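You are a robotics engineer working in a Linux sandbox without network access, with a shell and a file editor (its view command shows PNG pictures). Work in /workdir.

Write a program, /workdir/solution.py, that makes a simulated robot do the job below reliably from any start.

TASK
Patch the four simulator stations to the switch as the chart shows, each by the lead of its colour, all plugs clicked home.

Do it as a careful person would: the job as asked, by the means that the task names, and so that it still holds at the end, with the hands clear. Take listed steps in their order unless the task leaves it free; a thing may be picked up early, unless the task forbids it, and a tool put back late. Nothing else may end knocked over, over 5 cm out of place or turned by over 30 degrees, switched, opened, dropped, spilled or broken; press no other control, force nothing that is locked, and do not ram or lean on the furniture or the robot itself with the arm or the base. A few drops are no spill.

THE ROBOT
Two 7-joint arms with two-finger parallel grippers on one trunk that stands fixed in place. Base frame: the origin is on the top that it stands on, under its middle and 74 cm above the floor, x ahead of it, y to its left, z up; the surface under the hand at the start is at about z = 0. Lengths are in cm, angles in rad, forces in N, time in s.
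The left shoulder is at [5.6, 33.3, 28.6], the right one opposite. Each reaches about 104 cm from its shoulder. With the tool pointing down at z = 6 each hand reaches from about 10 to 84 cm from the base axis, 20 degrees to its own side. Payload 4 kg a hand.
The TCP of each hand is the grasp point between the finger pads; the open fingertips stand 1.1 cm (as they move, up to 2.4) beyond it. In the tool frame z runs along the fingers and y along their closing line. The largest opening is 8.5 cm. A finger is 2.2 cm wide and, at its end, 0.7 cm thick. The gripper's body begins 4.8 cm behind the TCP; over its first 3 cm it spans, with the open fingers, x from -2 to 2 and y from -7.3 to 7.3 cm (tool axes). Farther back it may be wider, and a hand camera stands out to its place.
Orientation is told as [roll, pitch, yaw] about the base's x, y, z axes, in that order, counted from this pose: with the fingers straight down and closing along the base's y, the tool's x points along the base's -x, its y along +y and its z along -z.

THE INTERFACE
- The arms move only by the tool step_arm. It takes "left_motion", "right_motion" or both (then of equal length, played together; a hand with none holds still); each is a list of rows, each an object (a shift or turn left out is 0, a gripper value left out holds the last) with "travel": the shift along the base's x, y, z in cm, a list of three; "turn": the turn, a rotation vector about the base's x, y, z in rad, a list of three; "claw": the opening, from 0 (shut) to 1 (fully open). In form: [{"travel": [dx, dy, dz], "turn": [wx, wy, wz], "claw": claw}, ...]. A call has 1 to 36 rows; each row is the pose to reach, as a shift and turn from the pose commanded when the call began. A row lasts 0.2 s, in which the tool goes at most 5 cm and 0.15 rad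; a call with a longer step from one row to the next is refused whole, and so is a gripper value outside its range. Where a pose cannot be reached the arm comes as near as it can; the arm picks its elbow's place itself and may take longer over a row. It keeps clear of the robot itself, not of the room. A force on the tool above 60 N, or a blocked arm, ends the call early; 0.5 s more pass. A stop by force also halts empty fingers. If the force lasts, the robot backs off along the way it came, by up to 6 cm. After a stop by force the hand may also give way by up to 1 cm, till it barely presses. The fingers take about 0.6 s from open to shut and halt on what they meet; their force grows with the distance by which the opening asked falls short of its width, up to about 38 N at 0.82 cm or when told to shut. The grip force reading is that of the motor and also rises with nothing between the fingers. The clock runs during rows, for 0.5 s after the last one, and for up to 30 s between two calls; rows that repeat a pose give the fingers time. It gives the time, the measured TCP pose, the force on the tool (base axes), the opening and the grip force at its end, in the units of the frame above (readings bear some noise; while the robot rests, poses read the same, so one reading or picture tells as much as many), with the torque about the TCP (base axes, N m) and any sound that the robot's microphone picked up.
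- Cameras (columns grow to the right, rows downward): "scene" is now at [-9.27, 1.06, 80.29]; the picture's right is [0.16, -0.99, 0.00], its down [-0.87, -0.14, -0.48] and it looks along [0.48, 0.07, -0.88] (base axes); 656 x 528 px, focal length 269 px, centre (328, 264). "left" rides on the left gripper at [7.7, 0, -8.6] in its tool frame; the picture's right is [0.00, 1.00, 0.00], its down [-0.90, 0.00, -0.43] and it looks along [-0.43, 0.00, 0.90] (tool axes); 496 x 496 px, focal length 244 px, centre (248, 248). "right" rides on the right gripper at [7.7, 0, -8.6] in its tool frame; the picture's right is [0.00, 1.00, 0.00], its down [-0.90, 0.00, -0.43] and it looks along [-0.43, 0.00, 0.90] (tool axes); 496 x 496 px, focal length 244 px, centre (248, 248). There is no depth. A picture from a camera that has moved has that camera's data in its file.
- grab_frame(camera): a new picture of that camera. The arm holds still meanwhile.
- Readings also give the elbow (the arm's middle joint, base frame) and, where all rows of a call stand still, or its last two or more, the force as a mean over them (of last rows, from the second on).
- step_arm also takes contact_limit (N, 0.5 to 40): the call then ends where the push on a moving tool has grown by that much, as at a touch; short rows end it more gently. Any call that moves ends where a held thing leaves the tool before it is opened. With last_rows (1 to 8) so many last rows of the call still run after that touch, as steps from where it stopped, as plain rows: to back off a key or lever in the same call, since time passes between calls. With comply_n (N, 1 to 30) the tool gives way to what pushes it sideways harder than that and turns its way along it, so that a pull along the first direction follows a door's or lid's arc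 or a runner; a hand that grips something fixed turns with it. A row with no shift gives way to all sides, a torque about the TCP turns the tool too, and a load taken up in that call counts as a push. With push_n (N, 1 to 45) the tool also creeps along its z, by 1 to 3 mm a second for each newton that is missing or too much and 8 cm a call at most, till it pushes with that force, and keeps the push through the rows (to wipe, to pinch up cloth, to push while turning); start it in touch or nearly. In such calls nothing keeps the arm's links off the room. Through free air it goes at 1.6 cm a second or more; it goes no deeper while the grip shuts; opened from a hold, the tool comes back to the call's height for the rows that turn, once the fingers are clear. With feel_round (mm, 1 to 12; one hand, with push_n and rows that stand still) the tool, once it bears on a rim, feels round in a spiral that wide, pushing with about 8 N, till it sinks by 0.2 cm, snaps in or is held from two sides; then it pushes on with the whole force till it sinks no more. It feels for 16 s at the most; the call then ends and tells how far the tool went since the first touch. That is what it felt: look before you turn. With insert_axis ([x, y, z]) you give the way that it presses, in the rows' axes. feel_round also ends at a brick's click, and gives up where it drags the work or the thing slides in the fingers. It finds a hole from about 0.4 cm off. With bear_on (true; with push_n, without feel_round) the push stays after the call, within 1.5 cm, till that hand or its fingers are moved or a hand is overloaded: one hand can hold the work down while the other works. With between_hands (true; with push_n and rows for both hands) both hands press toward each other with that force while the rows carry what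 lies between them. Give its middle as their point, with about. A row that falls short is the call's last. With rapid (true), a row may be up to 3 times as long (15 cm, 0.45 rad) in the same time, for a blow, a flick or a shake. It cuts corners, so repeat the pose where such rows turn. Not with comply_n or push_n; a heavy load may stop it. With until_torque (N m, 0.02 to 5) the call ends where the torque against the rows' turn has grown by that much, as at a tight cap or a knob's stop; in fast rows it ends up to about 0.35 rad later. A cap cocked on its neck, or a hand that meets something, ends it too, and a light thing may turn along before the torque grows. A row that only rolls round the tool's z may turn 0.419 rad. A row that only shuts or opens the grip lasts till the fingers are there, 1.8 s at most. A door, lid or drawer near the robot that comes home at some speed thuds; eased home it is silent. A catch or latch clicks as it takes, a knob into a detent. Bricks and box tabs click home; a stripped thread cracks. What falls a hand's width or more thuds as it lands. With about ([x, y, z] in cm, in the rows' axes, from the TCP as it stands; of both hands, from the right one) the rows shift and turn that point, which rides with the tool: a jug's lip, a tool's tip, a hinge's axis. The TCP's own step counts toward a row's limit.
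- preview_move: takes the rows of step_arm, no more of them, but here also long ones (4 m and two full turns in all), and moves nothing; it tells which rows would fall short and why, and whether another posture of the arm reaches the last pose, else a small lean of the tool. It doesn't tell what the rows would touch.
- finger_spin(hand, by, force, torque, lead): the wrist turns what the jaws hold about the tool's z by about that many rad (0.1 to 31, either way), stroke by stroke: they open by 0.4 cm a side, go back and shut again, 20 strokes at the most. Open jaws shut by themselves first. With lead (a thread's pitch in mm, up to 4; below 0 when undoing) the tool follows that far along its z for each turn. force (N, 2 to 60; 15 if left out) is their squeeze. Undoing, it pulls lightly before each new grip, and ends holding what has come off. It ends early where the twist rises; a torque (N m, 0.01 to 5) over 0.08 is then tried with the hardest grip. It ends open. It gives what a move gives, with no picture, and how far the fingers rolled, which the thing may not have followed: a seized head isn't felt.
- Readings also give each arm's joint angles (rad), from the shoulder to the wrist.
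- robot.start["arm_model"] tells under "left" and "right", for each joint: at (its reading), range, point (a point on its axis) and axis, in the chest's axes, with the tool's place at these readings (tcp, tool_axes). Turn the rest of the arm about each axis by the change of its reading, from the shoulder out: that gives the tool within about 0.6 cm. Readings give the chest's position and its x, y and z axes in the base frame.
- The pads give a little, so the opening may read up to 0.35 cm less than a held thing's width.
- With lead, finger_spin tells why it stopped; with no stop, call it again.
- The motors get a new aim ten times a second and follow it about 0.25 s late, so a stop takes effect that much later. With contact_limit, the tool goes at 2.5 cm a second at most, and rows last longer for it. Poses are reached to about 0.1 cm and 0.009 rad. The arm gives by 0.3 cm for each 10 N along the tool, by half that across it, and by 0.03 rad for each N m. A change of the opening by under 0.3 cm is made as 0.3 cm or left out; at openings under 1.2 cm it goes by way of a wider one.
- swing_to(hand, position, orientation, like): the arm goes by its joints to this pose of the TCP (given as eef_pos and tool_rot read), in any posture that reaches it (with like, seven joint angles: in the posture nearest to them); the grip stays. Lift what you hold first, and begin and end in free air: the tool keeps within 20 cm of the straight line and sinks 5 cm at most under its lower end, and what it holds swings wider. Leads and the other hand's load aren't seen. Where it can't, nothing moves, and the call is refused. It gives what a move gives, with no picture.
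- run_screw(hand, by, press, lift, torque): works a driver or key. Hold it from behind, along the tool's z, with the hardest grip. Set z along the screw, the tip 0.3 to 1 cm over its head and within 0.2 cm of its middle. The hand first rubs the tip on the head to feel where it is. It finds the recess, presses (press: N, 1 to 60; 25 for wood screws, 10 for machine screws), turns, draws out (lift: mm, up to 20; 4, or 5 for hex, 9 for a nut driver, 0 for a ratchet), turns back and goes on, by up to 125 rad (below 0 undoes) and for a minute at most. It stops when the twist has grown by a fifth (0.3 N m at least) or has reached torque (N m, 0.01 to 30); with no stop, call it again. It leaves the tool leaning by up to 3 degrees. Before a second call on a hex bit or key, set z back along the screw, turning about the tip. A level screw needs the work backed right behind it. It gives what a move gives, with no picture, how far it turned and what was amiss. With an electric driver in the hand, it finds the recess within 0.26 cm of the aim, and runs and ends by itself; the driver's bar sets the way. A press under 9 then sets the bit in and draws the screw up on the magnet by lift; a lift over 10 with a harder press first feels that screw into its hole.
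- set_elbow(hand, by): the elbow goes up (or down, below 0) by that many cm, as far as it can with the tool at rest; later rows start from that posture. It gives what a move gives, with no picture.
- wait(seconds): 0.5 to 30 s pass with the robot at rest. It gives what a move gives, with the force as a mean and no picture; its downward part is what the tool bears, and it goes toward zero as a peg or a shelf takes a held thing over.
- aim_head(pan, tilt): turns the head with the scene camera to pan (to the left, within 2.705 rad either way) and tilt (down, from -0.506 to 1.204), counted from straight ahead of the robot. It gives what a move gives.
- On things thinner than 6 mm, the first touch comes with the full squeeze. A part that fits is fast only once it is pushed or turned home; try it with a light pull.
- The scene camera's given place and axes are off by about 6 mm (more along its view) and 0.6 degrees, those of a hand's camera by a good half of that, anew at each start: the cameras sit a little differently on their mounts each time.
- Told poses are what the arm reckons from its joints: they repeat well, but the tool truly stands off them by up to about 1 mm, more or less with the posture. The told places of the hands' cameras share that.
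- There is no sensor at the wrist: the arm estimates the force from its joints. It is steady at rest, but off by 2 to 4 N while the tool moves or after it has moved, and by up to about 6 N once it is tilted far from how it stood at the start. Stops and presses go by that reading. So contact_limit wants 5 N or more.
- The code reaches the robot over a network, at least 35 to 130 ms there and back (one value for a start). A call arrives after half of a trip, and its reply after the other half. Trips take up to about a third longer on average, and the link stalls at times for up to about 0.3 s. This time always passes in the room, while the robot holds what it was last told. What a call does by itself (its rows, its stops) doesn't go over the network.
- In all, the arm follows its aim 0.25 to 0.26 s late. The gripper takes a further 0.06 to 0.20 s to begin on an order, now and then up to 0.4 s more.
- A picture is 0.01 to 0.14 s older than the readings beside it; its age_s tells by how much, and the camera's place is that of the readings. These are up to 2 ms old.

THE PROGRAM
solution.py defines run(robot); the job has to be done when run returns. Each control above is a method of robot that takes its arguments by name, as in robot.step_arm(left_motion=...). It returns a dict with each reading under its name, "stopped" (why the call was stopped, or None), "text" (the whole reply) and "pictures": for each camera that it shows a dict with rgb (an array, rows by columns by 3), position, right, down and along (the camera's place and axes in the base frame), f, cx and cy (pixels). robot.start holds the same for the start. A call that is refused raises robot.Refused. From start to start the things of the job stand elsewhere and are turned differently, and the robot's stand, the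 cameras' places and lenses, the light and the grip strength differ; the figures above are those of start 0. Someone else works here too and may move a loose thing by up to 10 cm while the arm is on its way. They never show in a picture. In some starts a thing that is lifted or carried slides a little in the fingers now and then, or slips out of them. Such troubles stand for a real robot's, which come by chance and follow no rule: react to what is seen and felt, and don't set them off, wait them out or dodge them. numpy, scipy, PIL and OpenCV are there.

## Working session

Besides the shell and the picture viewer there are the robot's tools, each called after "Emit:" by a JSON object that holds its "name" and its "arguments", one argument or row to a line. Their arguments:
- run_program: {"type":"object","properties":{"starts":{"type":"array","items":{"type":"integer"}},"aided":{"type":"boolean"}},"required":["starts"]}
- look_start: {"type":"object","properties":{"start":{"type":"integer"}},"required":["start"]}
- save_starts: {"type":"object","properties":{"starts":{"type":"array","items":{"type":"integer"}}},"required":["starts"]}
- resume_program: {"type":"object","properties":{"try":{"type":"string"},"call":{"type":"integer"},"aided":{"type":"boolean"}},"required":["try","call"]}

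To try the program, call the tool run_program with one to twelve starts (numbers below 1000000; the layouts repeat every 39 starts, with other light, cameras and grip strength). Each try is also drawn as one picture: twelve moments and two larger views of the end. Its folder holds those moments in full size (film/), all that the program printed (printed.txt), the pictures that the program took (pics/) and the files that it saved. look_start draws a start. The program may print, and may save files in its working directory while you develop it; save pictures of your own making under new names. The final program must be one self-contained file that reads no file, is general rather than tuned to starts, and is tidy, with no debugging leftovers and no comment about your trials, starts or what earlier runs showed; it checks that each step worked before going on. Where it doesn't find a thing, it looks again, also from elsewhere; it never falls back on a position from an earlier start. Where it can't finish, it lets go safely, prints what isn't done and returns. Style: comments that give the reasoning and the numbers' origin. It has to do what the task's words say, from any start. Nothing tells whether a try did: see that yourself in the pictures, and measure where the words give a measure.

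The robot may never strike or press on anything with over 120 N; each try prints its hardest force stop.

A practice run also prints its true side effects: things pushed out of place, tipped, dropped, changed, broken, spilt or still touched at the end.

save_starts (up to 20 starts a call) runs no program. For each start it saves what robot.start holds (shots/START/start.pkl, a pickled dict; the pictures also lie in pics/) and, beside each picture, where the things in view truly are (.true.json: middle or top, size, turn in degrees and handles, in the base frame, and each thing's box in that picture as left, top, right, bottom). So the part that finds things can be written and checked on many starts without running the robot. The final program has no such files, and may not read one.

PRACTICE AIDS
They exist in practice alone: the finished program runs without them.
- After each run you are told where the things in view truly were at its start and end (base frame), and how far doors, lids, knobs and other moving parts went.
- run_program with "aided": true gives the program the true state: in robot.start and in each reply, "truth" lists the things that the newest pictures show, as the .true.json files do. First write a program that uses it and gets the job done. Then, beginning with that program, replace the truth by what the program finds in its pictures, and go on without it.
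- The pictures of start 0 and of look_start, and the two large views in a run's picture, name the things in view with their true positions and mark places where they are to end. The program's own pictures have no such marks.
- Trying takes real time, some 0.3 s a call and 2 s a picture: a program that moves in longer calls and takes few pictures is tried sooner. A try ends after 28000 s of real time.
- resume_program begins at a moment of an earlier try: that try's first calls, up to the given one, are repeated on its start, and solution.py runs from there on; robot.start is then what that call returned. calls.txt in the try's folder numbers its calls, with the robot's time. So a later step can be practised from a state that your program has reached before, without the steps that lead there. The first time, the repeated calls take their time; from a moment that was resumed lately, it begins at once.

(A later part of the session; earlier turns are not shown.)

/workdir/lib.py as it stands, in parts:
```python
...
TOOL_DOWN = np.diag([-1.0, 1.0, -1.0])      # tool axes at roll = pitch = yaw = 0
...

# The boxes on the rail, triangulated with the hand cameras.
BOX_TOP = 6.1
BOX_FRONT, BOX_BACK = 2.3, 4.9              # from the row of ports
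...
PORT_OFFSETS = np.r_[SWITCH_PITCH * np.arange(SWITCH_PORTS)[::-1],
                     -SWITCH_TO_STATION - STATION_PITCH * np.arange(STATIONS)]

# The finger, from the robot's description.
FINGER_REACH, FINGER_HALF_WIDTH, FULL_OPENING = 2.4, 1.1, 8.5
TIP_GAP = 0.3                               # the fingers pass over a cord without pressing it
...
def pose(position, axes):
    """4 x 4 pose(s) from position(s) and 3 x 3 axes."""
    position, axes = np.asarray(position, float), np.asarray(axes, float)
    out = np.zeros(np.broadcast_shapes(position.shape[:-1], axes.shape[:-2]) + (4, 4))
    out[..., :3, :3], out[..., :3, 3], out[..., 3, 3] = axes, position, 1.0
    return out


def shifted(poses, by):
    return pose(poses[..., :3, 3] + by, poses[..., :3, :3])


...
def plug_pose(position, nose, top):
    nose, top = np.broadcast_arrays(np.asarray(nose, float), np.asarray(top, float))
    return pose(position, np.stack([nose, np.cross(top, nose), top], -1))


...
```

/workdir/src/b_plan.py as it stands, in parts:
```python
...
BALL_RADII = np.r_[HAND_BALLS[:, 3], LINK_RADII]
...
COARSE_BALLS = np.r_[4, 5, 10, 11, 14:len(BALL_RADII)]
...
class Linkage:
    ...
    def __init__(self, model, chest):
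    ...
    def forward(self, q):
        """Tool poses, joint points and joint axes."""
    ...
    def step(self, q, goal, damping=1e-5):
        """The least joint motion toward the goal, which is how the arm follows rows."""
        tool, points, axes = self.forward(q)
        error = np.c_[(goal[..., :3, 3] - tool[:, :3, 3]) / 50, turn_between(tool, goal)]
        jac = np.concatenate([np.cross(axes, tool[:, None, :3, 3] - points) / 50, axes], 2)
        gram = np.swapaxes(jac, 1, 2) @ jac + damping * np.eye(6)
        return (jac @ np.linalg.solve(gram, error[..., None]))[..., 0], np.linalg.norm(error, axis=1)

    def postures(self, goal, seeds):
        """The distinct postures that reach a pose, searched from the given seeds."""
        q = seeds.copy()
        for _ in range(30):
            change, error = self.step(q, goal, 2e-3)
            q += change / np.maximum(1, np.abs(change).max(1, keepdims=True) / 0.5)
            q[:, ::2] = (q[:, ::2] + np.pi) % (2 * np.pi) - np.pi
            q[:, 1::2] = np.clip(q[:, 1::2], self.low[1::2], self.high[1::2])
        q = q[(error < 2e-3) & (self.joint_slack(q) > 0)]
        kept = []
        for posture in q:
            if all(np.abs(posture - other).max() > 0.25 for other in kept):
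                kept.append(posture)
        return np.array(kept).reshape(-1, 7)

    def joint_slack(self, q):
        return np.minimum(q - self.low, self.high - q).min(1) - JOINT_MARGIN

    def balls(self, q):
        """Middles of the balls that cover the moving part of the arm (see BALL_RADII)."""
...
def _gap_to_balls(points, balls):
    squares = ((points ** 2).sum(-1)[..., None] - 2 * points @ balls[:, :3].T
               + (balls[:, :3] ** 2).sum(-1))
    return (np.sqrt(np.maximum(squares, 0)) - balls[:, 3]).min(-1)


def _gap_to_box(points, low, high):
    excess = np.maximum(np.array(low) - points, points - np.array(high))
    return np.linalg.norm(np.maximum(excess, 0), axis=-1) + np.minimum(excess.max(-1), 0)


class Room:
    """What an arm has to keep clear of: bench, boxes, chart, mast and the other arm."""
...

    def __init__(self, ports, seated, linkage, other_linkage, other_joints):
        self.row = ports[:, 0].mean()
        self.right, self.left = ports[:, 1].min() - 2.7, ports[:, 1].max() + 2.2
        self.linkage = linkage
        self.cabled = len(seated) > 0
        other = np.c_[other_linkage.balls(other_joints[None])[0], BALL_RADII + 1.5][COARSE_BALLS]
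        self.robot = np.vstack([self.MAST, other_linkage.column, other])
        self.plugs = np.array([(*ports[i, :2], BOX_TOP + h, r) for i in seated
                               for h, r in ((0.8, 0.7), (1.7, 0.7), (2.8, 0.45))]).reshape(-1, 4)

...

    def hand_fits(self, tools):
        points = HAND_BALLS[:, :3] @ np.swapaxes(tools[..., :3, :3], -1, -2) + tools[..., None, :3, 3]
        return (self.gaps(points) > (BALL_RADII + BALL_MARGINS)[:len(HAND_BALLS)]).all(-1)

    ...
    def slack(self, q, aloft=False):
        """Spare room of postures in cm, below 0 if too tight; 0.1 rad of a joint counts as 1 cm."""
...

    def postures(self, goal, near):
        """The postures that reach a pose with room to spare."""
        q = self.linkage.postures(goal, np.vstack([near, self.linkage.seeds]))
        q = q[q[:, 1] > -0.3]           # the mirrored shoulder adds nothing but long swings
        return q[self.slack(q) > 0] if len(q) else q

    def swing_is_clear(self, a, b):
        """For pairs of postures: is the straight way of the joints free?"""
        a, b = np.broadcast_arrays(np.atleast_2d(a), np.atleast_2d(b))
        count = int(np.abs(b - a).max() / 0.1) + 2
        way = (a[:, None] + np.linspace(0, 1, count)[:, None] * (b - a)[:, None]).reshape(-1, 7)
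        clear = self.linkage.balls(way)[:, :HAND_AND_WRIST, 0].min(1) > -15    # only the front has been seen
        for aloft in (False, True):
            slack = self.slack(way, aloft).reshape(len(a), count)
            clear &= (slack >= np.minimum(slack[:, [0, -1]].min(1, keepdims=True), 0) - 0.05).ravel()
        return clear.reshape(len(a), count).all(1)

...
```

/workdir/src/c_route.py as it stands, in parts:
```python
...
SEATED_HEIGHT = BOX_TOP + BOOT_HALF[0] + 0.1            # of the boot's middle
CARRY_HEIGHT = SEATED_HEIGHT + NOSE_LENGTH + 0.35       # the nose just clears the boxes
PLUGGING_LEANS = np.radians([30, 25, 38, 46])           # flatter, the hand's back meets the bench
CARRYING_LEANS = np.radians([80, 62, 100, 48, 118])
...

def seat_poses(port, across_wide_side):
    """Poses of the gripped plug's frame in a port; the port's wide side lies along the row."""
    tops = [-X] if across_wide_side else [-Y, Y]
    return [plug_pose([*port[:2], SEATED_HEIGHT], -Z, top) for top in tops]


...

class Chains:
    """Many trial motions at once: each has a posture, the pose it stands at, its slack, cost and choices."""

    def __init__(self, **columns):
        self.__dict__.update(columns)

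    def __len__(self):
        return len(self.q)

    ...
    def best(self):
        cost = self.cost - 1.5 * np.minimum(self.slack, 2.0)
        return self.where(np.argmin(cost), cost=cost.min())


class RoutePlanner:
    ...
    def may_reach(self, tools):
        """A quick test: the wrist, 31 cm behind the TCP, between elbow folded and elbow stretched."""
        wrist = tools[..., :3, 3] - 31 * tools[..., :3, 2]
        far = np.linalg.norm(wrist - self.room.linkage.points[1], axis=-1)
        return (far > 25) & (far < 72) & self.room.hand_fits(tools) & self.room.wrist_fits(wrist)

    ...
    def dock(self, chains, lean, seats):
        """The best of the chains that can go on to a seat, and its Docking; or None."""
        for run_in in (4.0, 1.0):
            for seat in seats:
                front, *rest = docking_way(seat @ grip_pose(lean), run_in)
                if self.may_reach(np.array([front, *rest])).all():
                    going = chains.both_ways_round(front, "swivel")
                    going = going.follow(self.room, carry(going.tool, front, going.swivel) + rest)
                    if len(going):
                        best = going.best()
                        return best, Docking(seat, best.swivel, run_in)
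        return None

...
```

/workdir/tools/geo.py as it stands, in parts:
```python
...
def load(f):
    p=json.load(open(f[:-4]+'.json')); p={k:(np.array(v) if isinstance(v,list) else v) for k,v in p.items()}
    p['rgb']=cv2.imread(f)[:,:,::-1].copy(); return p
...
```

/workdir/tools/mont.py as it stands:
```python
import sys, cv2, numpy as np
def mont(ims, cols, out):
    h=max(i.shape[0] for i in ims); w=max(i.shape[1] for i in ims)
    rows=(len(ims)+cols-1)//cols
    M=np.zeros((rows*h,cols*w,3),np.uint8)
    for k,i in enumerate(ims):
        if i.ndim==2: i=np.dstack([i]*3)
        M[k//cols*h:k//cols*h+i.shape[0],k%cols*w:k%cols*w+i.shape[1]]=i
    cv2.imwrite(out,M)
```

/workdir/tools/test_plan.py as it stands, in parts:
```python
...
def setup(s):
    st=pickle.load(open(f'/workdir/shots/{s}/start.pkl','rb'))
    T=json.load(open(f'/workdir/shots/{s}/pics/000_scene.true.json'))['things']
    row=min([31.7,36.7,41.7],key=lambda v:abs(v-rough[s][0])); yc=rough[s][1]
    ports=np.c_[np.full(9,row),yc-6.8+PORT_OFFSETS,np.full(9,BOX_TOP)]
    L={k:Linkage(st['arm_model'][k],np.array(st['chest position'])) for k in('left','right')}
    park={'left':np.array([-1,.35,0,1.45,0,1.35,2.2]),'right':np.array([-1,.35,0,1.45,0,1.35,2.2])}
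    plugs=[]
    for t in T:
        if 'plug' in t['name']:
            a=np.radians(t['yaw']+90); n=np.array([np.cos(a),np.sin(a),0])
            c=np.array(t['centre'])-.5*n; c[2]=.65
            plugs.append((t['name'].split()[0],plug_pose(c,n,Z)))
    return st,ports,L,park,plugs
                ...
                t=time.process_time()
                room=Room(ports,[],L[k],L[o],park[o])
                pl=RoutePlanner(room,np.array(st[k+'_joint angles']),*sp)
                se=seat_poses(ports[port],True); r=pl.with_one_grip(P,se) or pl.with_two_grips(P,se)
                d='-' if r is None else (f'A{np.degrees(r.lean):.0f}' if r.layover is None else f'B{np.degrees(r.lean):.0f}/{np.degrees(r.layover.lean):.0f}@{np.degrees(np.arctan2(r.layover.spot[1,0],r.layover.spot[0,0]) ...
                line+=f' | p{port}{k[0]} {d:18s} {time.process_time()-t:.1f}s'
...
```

```bash
cd /workdir && python - <<'E'
import sys; sys.path.insert(0,'tools')
from dbg import *
st,ports,L,park,plugs=setup(0)
for k in L:
    for q in ([-1.6,0.45,-0.8,1.5,0.35,1.35,2.3],[-1.7,0.45,-0.9,1.4,0.35,1.45,2.0]):
        T,P,A=L[k].forward(np.array([q])); print(k,q,T[0,:3,3],P[0,3],P[0,5],T[0,:3,0],T[0,:3,2])
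print(st['pictures']['left'].keys(), {k:v for k,v in st['pictures']['left'].items() if k!='rgb'}); print(st['text'])
for s in range(0,39,4):
    st=pickle.load(open(f'shots/{s}/start.pkl','rb'))
    print(s,[(p['f'],p['cx'],p['cy'],p['rgb'].shape) for p in st['pictures'].values()])
    T=pose(st['left_eef_pos'],Rotation.from_euler('xyz',st['left_tool_rot']).as_matrix()@TOOL_DOWN); p=st['pictures']['left']
    print((np.linalg.inv(T)@pose(p['position'],np.c_[p['right'],p['down'],p['along']]))[:3].round(3).tolist())
E
cat runs/007_start0/printed.txt | cut -c1-420 | tail -30
```

```text
left [-1.6, 0.45, -0.8, 1.5, 0.35, 1.35, 2.3] [26.19 71.8  28.43] [ 4.75 50.87 66.67] [27.11 71.75 59.36] [ 0.04 -1.   -0.  ] [-0.03  0.   -1.  ]
left [-1.7, 0.45, -0.9, 1.4, 0.35, 1.45, 2.0] [25.09 72.98 32.39] [ 2.94 50.61 66.69] [24.93 72.83 63.34] [ 0.37 -0.93 -0.  ] [ 0.01  0.01 -1.  ]
right [-1.6, 0.45, -0.8, 1.5, 0.35, 1.35, 2.3] [ 26.2  -71.77  28.43] [  4.76 -50.85  66.67] [ 27.11 -71.72  59.37] [ 0.04  1.   -0.  ] [-0.03 -0.   -1.  ]
right [-1.7, 0.45, -0.9, 1.4, 0.35, 1.45, 2.0] [ 25.1  -72.95  32.39] [  2.94 -50.59  66.69] [ 24.93 -72.81  63.34] [ 0.37  0.93 -0.  ] [ 0.   -0.01 -1.  ]
dict_keys(['position', 'right', 'down', 'along', 'f', 'cx', 'cy', 'age_s', 'rgb']) {'position': array([35.9 , 32.35, 38.08]), 'right': array([ 0.,  1., -0.]), 'down': array([ 0.9 , -0.  ,  0.43]), 'along': array([ 0.43, -0.  , -0.9 ]), 'f': 244.4, 'cx': 248.0, 'cy': 248.0, 'age_s': 0.112}
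clock: 0.0
left_eef_pos: [43.62, 32.44, 29.46]
left_tool_rot: [0.0, -0.002, 0.0]
left_force: [0.0, 0.0, 0.0]
left_ft_torque: [0.0, 0.0, 0.0]
left_gripper_width: 8.51
left_grip_force: 0.0
left_joint angles: [-0.909, 0.539, -1.429, 1.67, 0.541, 1.412, 2.55]
left_elbow: [18.09, 50.3, 64.98]
right_eef_pos: [45.56, -6.22, 36.52]
right_tool_rot: [0.0, 0.0, 0.0]
right_force: [0.0, 0.0, 0.0]
right_ft_torque: [0.0, 0.0, 0.0]
right_gripper_width: 8.51
right_grip_force: 0.1
right_joint angles: [0.436, 0.415, -0.262, 1.161, 0.105, 1.578, 2.464]
right_elbow: [21.48, -26.39, 67.2]
chest position: [0.01, 0.01, 28.58]
chest axes: [[1.0, 0.0, 0.0], [0.0, 1.0, 0.0], [0.0, 0.0, 1.0]]
head pan, tilt: [0.155, 1.066]
0 [(269.1, 328.0, 264.0, (528, 656, 3)), (244.4, 248.0, 248.0, (496, 496, 3)), (244.4, 248.0, 248.0, (496, 496, 3))]
[[-0.0, -0.903, -0.43, 7.703], [1.0, -0.0, -0.001, -0.09], [0.001, -0.43, 0.903, -8.635]]
4 [(339.9, 328.0, 264.0, (528, 656, 3)), (244.4, 248.0, 248.0, (496, 496, 3)), (244.4, 248.0, 248.0, (496, 496, 3))]
[[0.001, -0.903, -0.43, 7.63], [1.0, -0.0, 0.002, -0.08], [-0.002, -0.43, 0.903, -8.59]]
8 [(256.6, 328.0, 264.0, (528, 656, 3)), (244.4, 248.0, 248.0, (496, 496, 3)), (244.4, 248.0, 248.0, (496, 496, 3))]
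[[-0.001, -0.903, -0.429, 7.59], [1.0, -0.001, -0.001, -0.015], [0.0, -0.429, 0.903, -8.64]]
12 [(307.1, 328.0, 264.0, (528, 656, 3)), (244.4, 248.0, 248.0, (496, 496, 3)), (244.4, 248.0, 248.0, (496, 496, 3))]
[[0.001, -0.903, -0.43, 7.78], [1.0, 0.001, -0.0, 0.05], [0.0, -0.43, 0.903, -8.63]]
16 [(271.5, 328.0, 264.0, (528, 656, 3)), (244.4, 248.0, 248.0, (496, 496, 3)), (244.4, 248.0, 248.0, (496, 496, 3))]
[[0.001, -0.902, -0.431, 7.703], [1.0, 0.0, 0.001, 0.033], [-0.001, -0.431, 0.902, -8.646]]
20 [(264.4, 328.0, 264.0, (528, 656, 3)), (244.4, 248.0, 248.0, (496, 496, 3)), (244.4, 248.0, 248.0, (496, 496, 3))]
[[-0.001, -0.902, -0.431, 7.63], [1.0, -0.002, 0.001, -0.015], [-0.001, -0.431, 0.902, -8.61]]
24 [(276.5, 328.0, 264.0, (528, 656, 3)), (244.4, 248.0, 248.0, (496, 496, 3)), (244.4, 248.0, 248.0, (496, 496, 3))]
[[0.0, -0.903, -0.43, 7.633], [1.0, 0.0, -0.0, 0.08], [0.0, -0.43, 0.903, -8.595]]
28 [(248.1, 328.0, 264.0, (528, 656, 3)), (244.4, 248.0, 248.0, (496, 496, 3)), (244.4, 248.0, 248.0, (496, 496, 3))]
[[-0.0, -0.903, -0.43, 7.61], [1.0, -0.0, 0.001, 0.025], [-0.001, -0.43, 0.903, -8.62]]
32 [(251.3, 328.0, 264.0, (528, 656, 3)), (244.4, 248.0, 248.0, (496, 496, 3)), (244.4, 248.0, 248.0, (496, 496, 3))]
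[[0.0, -0.902, -0.431, 7.72], [1.0, 0.001, -0.001, 0.03], [0.001, -0.431, 0.902, -8.55]]
36 [(255.8, 328.0, 264.0, (528, 656, 3)), (244.4, 248.0, 248.0, (496, 496, 3)), (244.4, 248.0, 248.0, (496, 496, 3))]
[[-0.001, -0.903, -0.43, 7.6], [1.0, -0.001, -0.0, 0.011], [-0.0, -0.43, 0.903, -8.63]]
tcp [30.11442567 15.65089657  2.21122239] inhand [-1.85019582e-01 -1.97744419e-15  3.29739113e+00]
right -> [ 36 -20  28] [36.03, -20.01, 28.01] [0.501, -0.003, 0.0] F [-0.6, -1.4, -1.7] w 8.51 q [-1.21, 0.328, -1.417, 1.995, -0.197, 1.004, 3.058] None []
left -> [36 25 22] [35.96, 24.98, 22.04] [0.0, -0.003, 1.504] F [-0.3, -0.1, -1.4] w 2.81 q [-0.599, 0.237, -1.014, 2.018, 0.241, 1.011, 1.105] None []
left -> [30.11 15.65  6.21] [30.05, 15.66, 6.19] [-0.005, 1.141, 1.476] F [1.3, 0.2, -1.5] w 2.81 q [-1.087, 1.459, -0.972, 2.323, 0.209, 0.335, 1.881] None []
left -> [30.11 15.65  2.21] [30.14, 15.65, 2.22] [-0.003, 1.138, 1.478] F [0.7, -0.3, 0.8] w 2.81 q [-1.072, 1.543, -0.894, 2.276, 0.269, 0.316, 1.92] None []
left -> [30.11 15.65  2.21] [30.13, 15.65, 2.23] [-0.004, 1.136, 1.478] F [0.9, 0.0, 0.8] w 1.4 q [-1.072, 1.541, -0.894, 2.276, 0.269, 0.314, 1.92] None []
left -> [30.11 15.65 12.21] [30.06, 15.67, 12.19] [-0.002, 1.136, 1.478] F [-0.7, 0.3, -1.5] w 1.4 q [-1.122, 1.332, -1.129, 2.363, 0.134, 0.396, 1.78] None []
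right -> [ 36 -18  18] [36.01, -17.95, 18.0] [0.704, 0.004, 0.0] F [-0.6, -3.3, -1.9] w 8.51 q [-1.042, 0.794, -1.344, 2.222, 0.141, 0.565, 2.869] None []
left -> [34  8 19] [33.98, 8.0, 19.08] [-0.005, -0.435, 1.484] F [-1.3, 1.4, 0.1] w 1.4 q [0.606, 0.581, -0.538, 1.655, 0.511, 1.405, 0.339] None []
left -> [43.26  3.8  17.01] [43.27, 3.77, 17.01] [0.002, -0.435, 3.141] F [0.0, -0.2, 0.6] w 1.4 q [0.419, 0.798, -0.208, 1.22, -0.091, 1.501, -0.569] None []
left -> [43.26  3.8  11.01] [43.24, 3.81, 11.03] [0.0, -0.435, -3.142] F [-0.3, 0.7, 0.3] w 1.4 q [0.422, 0.869, -0.199, 1.285, -0.082, 1.368, -0.548] None []
left -> [43.26  3.8  10.61] [43.26, 3.8, 10.59] [0.0, -0.434, 3.142] F [-0.3, 1.1, 1.0] w 1.4 q [0.422, 0.874, -0.199, 1.286, -0.082, 1.358, -0.546] None []
bow: [19.9, -59.0, 58.59]
left joints allow a turn about the tool's z of: [4.363, -3.142]
the left tool went since the first touch: [-0.03, 0.07, -1.36]
chest position: [0.01, 0.01, 28.58]
chest axes: [[1.0, 0.0, 0.0], [0.0, 1.0, 0.0], [0.0, 0.0, 1.0]]
head pan, tilt: [0.155, 1.066]
heard: snap
stopped in row 5 (left hand): it sank and bears again, or is held from two sides; the commanded pose is now the measured one [43.24, 3.86, 9.22]
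left -> [43.24  3.86  9.22] [43.25, 3.85, 9.22] [0.002, -0.477, -3.136] F [-0.7, -0.3, 0.5] w 2.6 q [0.41, 0.922, -0.201, 1.26, -0.096, 1.377, -0.534] None []
left -> [47.83  3.91 18.1 ] [47.86, 3.96, 18.02] [0.002, -0.477, -3.135] F [-1.2, 0.3, -0.5] w 2.55 q [0.396, 0.911, -0.19, 0.962, -0.096, 1.686, -0.543] None []
left -> [36 28 32] [35.98, 28.01, 31.95] [-0.002, 0.002, 2.501] F [-0.3, -1.4, -1.2] w 2.6 q [-0.056, 0.003, -0.216, 1.817, 0.002, 1.319, 0.48] None []
```

```bash
cd /workdir && python - <<'E'
import cv2,sys; sys.path.insert(0,'tools')
from mont import *
a=cv2.imread('runs/007_start0/pics/008_left.png')[230:390,130:430]
b=cv2.imread('runs/007_start0/pics/015_left.png')[100:260,0:300]
c=cv2.imread('runs/007_start0/pics/008_left.png')[60:220,130:430]
d=cv2.imread('runs/007_start0/pics/028_left.png')[130:290,100:400]
mont([cv2.resize(x,None,fx=3,fy=3,interpolation=cv2.INTER_CUBIC) for x in (a,b,c,d)],2,'v/a.png')
E
```

```text
(no output)
```

View /workdir/v/a.png

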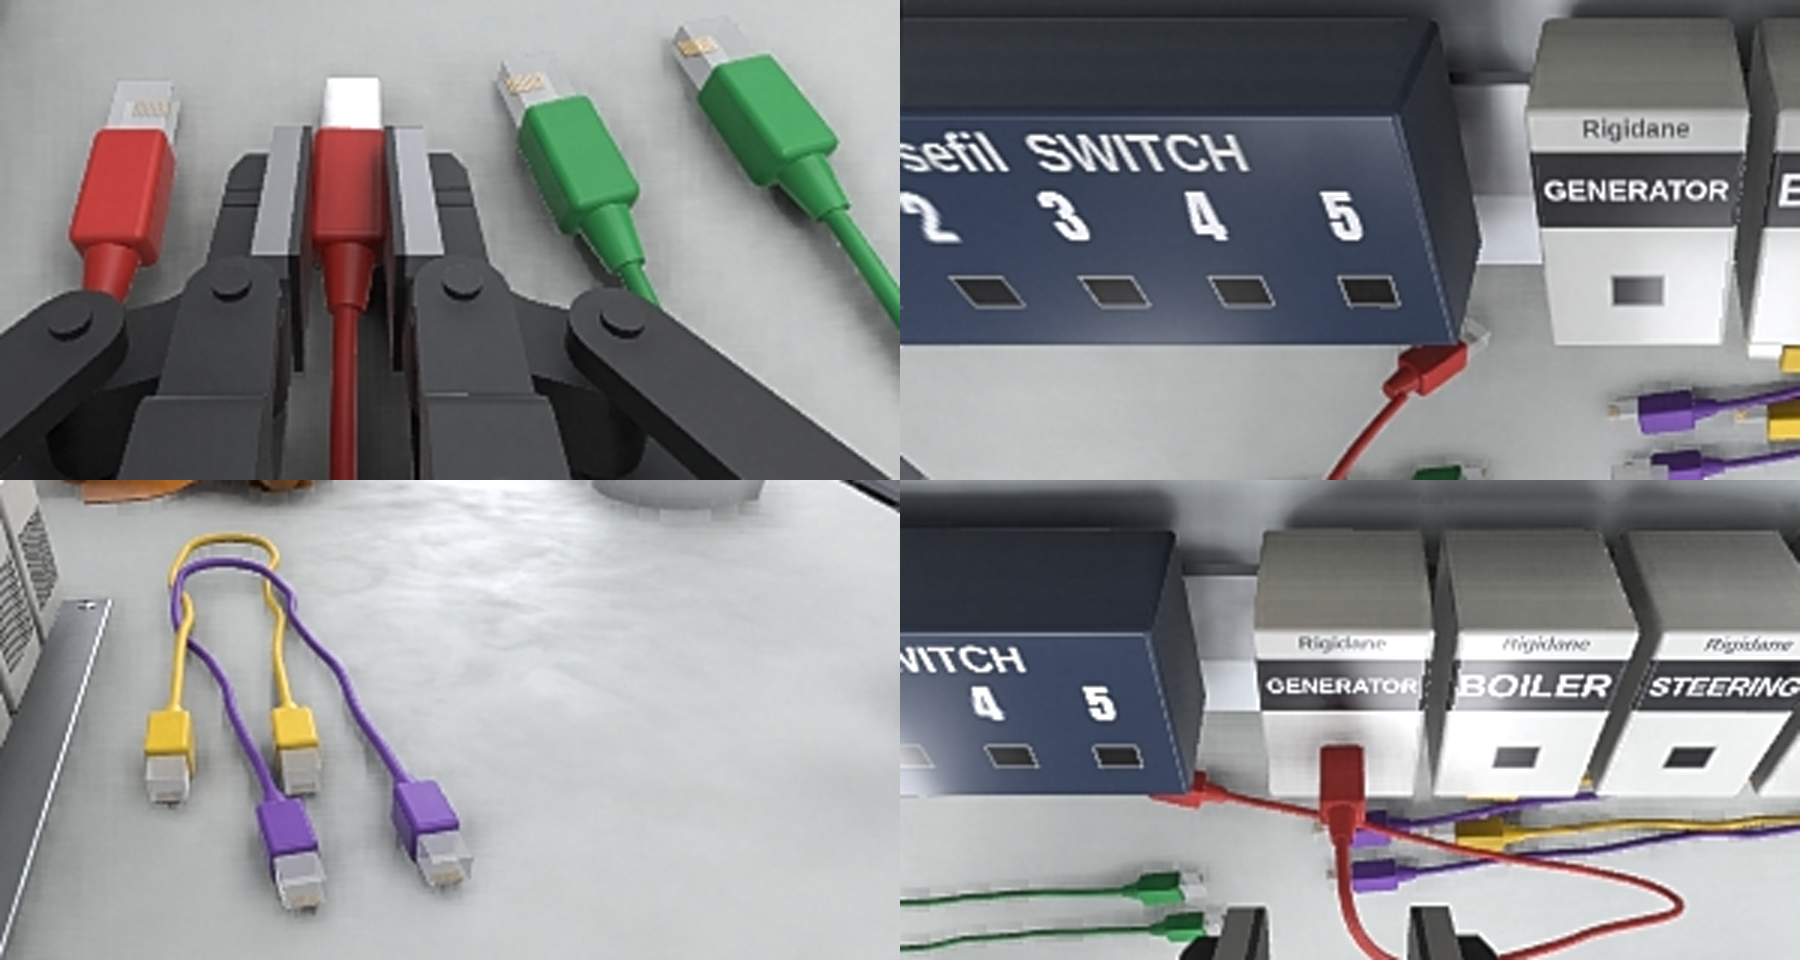

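```bash
cd /workdir && python - <<'E'
s=open('src/b_plan.py').read()
a=s.index("    def postures(self, goal, seeds)"); b=s.index("    def joint_slack")
s=s[:a]+'''    def solve(self, goals, seeds):
        """Postures for the goals, searched from the seeds, and which of them were found."""
        q = seeds.copy()
        for _ in range(30):
            change, error = self.step(q, goals, 2e-3)
            q += change / np.maximum(1, np.abs(change).max(1, keepdims=True) / 0.5)
            q[:, ::2] = (q[:, ::2] + np.pi) % (2 * np.pi) - np.pi
            q[:, 1::2] = np.clip(q[:, 1::2], self.low[1::2], self.high[1::2])
        return q, (error < 2e-3) & (q[:, 1] > -0.3)     # the mirrored shoulder adds only long swings

'''+s[b:]
a=s.index("    def postures(self, goal, near)"); b=s.index("    def swing_is_clear")
s=s[:a]+'''    def postures(self, goal, near):
        """The distinct postures that reach a pose with room to spare."""
        q, found = self.linkage.solve(goal, np.vstack([near, self.linkage.seeds]))
        kept = []
        for posture in q[found & (self.slack(q) > 0)]:
            if all(np.abs(posture - other).max() > 0.25 for other in kept):
                kept.append(posture)
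        return np.array(kept).reshape(-1, 7)

'''+s[b:]
a=s.index("    def __init__(self, ports, seated"); b=s.index("    def hand_fits")
s=s[:a]+'''    def __init__(self, rail, chart_foot, filled_ports, linkage, other_linkage, other_joints):
        self.rail, self.chart_foot, self.linkage = rail, chart_foot, linkage
        other = np.c_[other_linkage.balls(other_joints[None])[0], BALL_RADII + 1.0][COARSE_BALLS]
        self.robot = np.vstack([self.MAST, other_linkage.column, other])
        self.plugs = np.array([(0, PORT_OFFSETS[i], BOX_TOP + h, r) for i in filled_ports
                               for h, r in ((0.8, 0.7), (1.7, 0.7), (2.8, 0.45))])

    def gaps(self, points, aloft=False):
        """Distance to the nearest thing; aloft, loose and plugged cords count as well."""
        local = (points - self.rail[:3, 3]) @ self.rail[:3, :3]
        x, y, z = np.moveaxis(local, -1, 0)
        chart = np.maximum((self.chart_foot + CHART_SLOPE * z - x) / np.hypot(1, CHART_SLOPE), z - 28)
        # Other people's things, up to 13 cm tall, begin a hand's length beside the rail.
        clutter = np.maximum((z + y - RAIL_RIGHT + 13) * 0.7, z - 13)
        boxes = _gap_to_box(local, (-BOX_FRONT, RAIL_RIGHT, -9), (BOX_BACK, RAIL_LEFT, BOX_TOP))
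        gaps = [z - 6 * aloft, chart - 2 * aloft, clutter, boxes - 3 * aloft, _gap_to_balls(points, self.robot)]
        if len(self.plugs):
            gaps.append(_gap_to_balls(local, self.plugs))
            if aloft:
                gaps.append(_gap_to_box(local, (-8, RAIL_RIGHT, 0), (20, RAIL_LEFT, 22)))
        return np.min(gaps, 0)

'''+s[b:]
open('src/b_plan.py','w').write(s)

s=open('src/a_head.py').read()
s=s.replace("""
# The finger, from""","""RAIL_LEFT, RAIL_RIGHT = PORT_OFFSETS[0] + 2.0, PORT_OFFSETS[-1] - 2.7
CHART_SLOPE = 0.586                         # the chart leans back by 30 degrees

# The finger, from""")
s=s.replace("# The boxes on the rail, triangulated with the hand cameras.","""# The boxes on the rail, triangulated with the hand cameras.  The rail's frame lies
# on the bench under the switch's last port: x toward the chart, y along the row.""")
open('src/a_head.py','w').write(s)

s=open('src/c_route.py').read()
a=s.index("def seat_poses"); b=s.index("class Chains")
s=s[:a]+'''def seat_poses(rail, port, across_wide_side):
    """Poses of the gripped plug's frame in a port; the port's wide side lies along the row."""
    tops = [-X, X] if across_wide_side else [-Y, Y]
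    return [rail @ plug_pose([0, PORT_OFFSETS[port], SEATED_HEIGHT], -Z, top) for top in tops]


def docking_way(seated_tool, run_in):
    """In front of the port, over it, in it, and drawn back.

    The plug comes in level from the front, under the arches of other leads;
    its nose sweeps away a cord that lies on the port.
    """
    over = shifted(seated_tool, (CARRY_HEIGHT - SEATED_HEIGHT) * Z)
    return shifted(over, -run_in * X), over, seated_tool, shifted(seated_tool, -4.5 * seated_tool[:3, 2])


'''+s[b:]
s=s.replace("np.radians([30, 25, 38, 46])  ","np.radians([30, 24, 38, 46])  ")
s=s.replace("""        for run_in in (4.0, 1.0):
            for seat in seats:
""","""        for rank, seat in enumerate(seats):
            for run_in in (4.0, 1.0):
""")
s=s.replace("""                        best = going.best()
""","""                        best = going.best()
                        best.cost += 2 * rank + (run_in < 2)
""")
s=s.replace("(far > 25) & (far < 72)","(far > 25) & (far < 72.5)")
open('src/c_route.py','w').write(s)

s=open('tools/test_plan.py').read()
s=s.replace("    ports=np.c_[np.full(9,row),yc-6.8+PORT_OFFSETS,np.full(9,BOX_TOP)]","    ports=np.c_[np.full(9,row),yc-6.8+PORT_OFFSETS,np.full(9,BOX_TOP)]")
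s=s.replace("park={'left':np.array([-1,.35,0,1.45,0,1.35,2.2]),'right':np.array([-1,.35,0,1.45,0,1.35,2.2])}","park={k:np.array([-1.6,0.45,-1.0,1.5,0.4,1.4,2.3]) for k in L}")
s=s.replace("room=Room(ports,[],","rail=pose([*ports[4,:2],0],np.eye(3)); room=Room(rail,7.8,[],").replace("seat_poses(ports[port],True)","seat_poses(rail,port,True)")
s=s.replace("+f' c{r.cost:.1f}'","+f' c{r.cost:.1f}'+('!' if r.docking.seat[0,2]>0 else '')")
open('tools/test_plan.py','w').write(s)
E
cat src/[a-z]_*.py > lib.py; export OMP_NUM_THREADS=1; python tools/test_plan.py '[0,13]' > /tmp/a.txt 2>&1 & python tools/test_plan.py '[17,31]'; wait; cat /tmp/a.txt
```

```text
start 17 [31.7  22.75]
  red    [21. 14.] | p2l B80/24@90 c20.9!   0.7s | p2r B80/30@-158 c3.4   0.5s | p5l B80/24@-135 c11.2  1.2s | p5r B80/30@-158 c2.7   0.4s
  red    [25. 14.] | p2l B100/24@68 c12.9!  0.5s | p2r B80/30@-90 c5.3    0.5s | p5l B100/24@-135 c8.4  1.3s | p5r B80/30@-90 c5.3    0.4s
  yellow [20.  1.] | p0l B80/24@90 c7.0!    0.3s | p0r B80/24@135 c4.4    0.2s | p6l A38 c3.9           0.2s | p6r B80/30@135 c3.5    0.1s
  yellow [24.  0.] | p0l B80/24@68 c6.8!    0.3s | p0r B80/24@135 c5.4    0.5s | p6l A38 c4.1           0.1s | p6r B80/30@112 c5.1    0.2s
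  green  [13. 27.] | p4l B48/24@90 c22.9!   0.4s | p4r B80/30@158 c7.3    0.2s | p7l A46 c10.3          0.2s | p7r B80/30@158 c7.5    0.2s
  green  [17. 25.] | p4l A24 c6.4!          0.1s | p4r B80/30@-158 c3.6   0.2s | p7l A24 c4.8           0.1s | p7r B80/30@-158 c3.6   0.2s
  purple [12.  5.] | p1l B80/24@90 c5.7!    0.3s | p1r B80/30@135 c4.9    0.2s | p8l A30 c5.9           0.1s | p8r B80/30@135 c4.7    0.2s
  purple [16.  4.] | p1l A24 c6.6!          0.1s | p1r B80/30@112 c4.9    0.2s | p8l A30 c6.3           0.1s | p8r B80/30@135 c4.5    0.2s
start 31 [41.7 51. ]
  red    [31. 45.] | p2l A30 c6.0           0.1s | p2r -                  0.0s | p5l A24 c5.4!          0.1s | p5r B118/38@180 c11.8  0.8s
  red    [35. 46.] | p2l A30 c8.4           0.1s | p2r -                  0.0s | p5l A24 c9.7!          0.1s | p5r B118/38@180 c14.3  0.6s
  yellow [31. 29.] | p0l A30 c1.1           0.1s | p0r -                  0.2s | p6l A24 c9.8!          0.1s | p6r A30 c-0.2          0.1s
  yellow [35. 29.] | p0l A30 c6.0           0.1s | p0r -                  0.2s | p6l A24 c14.2!         0.1s | p6r A30 c4.1           0.1s
  green  [22. 48.] | p4l A24 c6.8!          0.1s | p4r -                  0.0s | p7l B80/24@-90 c11.2!  0.4s | p7r B118/30@0 c13.1    0.3s
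  purple [20. 33.] | p1l A30 c3.6           0.1s | p1r -                  0.2s | p8l B62/24@90 c10.9!   0.8s | p8r A30 c-0.1          0.1s
  purple [25. 32.] | p1l A30 c3.9           0.1s | p1r -                  0.2s | p8l B80/24@90 c11.7!   0.4s | p8r A30 c-0.1          0.1s
start 0 [41.7 17. ]
  red    [30. 14.] | p2l A24 c3.1           0.2s | p2r B80/30@-67 c8.7    0.3s | p5l A30 c1.5           0.1s | p5r B80/30@-67 c8.3    0.2s
  red    [34. 13.] | p2l A24 c7.5           0.1s | p2r B80/30@-67 c6.6    0.2s | p5l A24 c6.2           0.1s | p5r B80/30@-67 c7.4    0.2s
  yellow [30. -3.] | p0l B80/24@68 c7.2!    0.3s | p0r A38 c4.3           0.2s | p6l A38 c11.1          0.2s | p6r A38 c4.3           0.2s
  yellow [34. -3.] | p0l B80/24@68 c5.4!    0.3s | p0r B80/30@112 c1.1    0.3s | p6l A38 c10.3          0.1s | p6r B80/30@112 c1.1    0.3s
  green  [21. 13.] | p4l B80/30@-112 c8.5   0.2s | p4r B80/30@180 c2.9    0.5s | p7l B80/30@-112 c8.5   0.2s | p7r B80/30@180 c3.5    0.5s
  green  [26. 13.] | p4l B80/30@-112 c5.9   0.3s | p4r B80/30@-67 c5.8    0.5s | p7l B80/30@-112 c5.9   0.3s | p7r B80/30@-67 c5.8    0.5s
  purple [27.  2.] | p1l B80/24@90 c6.3!    0.3s | p1r A38 c4.2           0.2s | p8l A30 c8.0           0.1s | p8r B80/30@112 c3.6    0.4s
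  purple [31.  3.] | p1l B80/24@90 c5.4!    0.4s | p1r A30 c1.1           0.1s | p8l A38 c6.9           0.2s | p8r A30 c3.4           0.1s
start 13 [31.7  22.25]
  red    [22. 13.] | p2l B80/24@90 c19.3!   0.4s | p2r B80/30@-158 c2.5   0.5s | p5l B80/30@-158 c9.7   0.2s | p5r B80/30@-158 c2.3   0.4s
  red    [26. 14.] | p2l B100/24@45 c15.8!  0.5s | p2r B80/30@-158 c5.2   0.5s | p5l B100/30@-135 c11.0 0.6s | p5r B80/30@-158 c5.2   0.5s
  yellow [19.  1.] | p0l B80/24@90 c5.9!    0.3s | p0r B80/24@135 c3.6    0.2s | p6l A38 c3.7           0.2s | p6r B80/30@135 c2.8    0.2s
  yellow [23.  1.] | p0l B80/24@90 c5.8!    0.3s | p0r B80/24@112 c4.0    0.2s | p6l A38 c6.0           0.1s | p6r B80/30@135 c2.5    0.2s
  green  [11. 17.] | p4l B100/24@23 c18.7!  0.8s | p4r B80/30@-158 c1.4   0.2s | p7l B100/30@-135 c10.6 0.3s | p7r B80/30@-158 c1.4   0.2s
  green  [14. 14.] | p4l B80/24@135 c18.1!  0.6s | p4r B80/30@-158 c0.5   0.2s | p7l B80/30@-158 c9.9   0.3s | p7r B80/30@-158 c1.0   0.2s
  purple [9. 4.] | p1l A24 c7.4!          0.1s | p1r B80/30@135 c8.1    0.2s | p8l A30 c1.8           0.0s | p8r B80/30@135 c8.7    0.3s
  purple [12.  6.] | p1l A24 c7.5!          0.1s | p1r A30 c7.4           0.1s | p8l A30 c2.0           0.0s | p8r A30 c7.2           0.1s
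```

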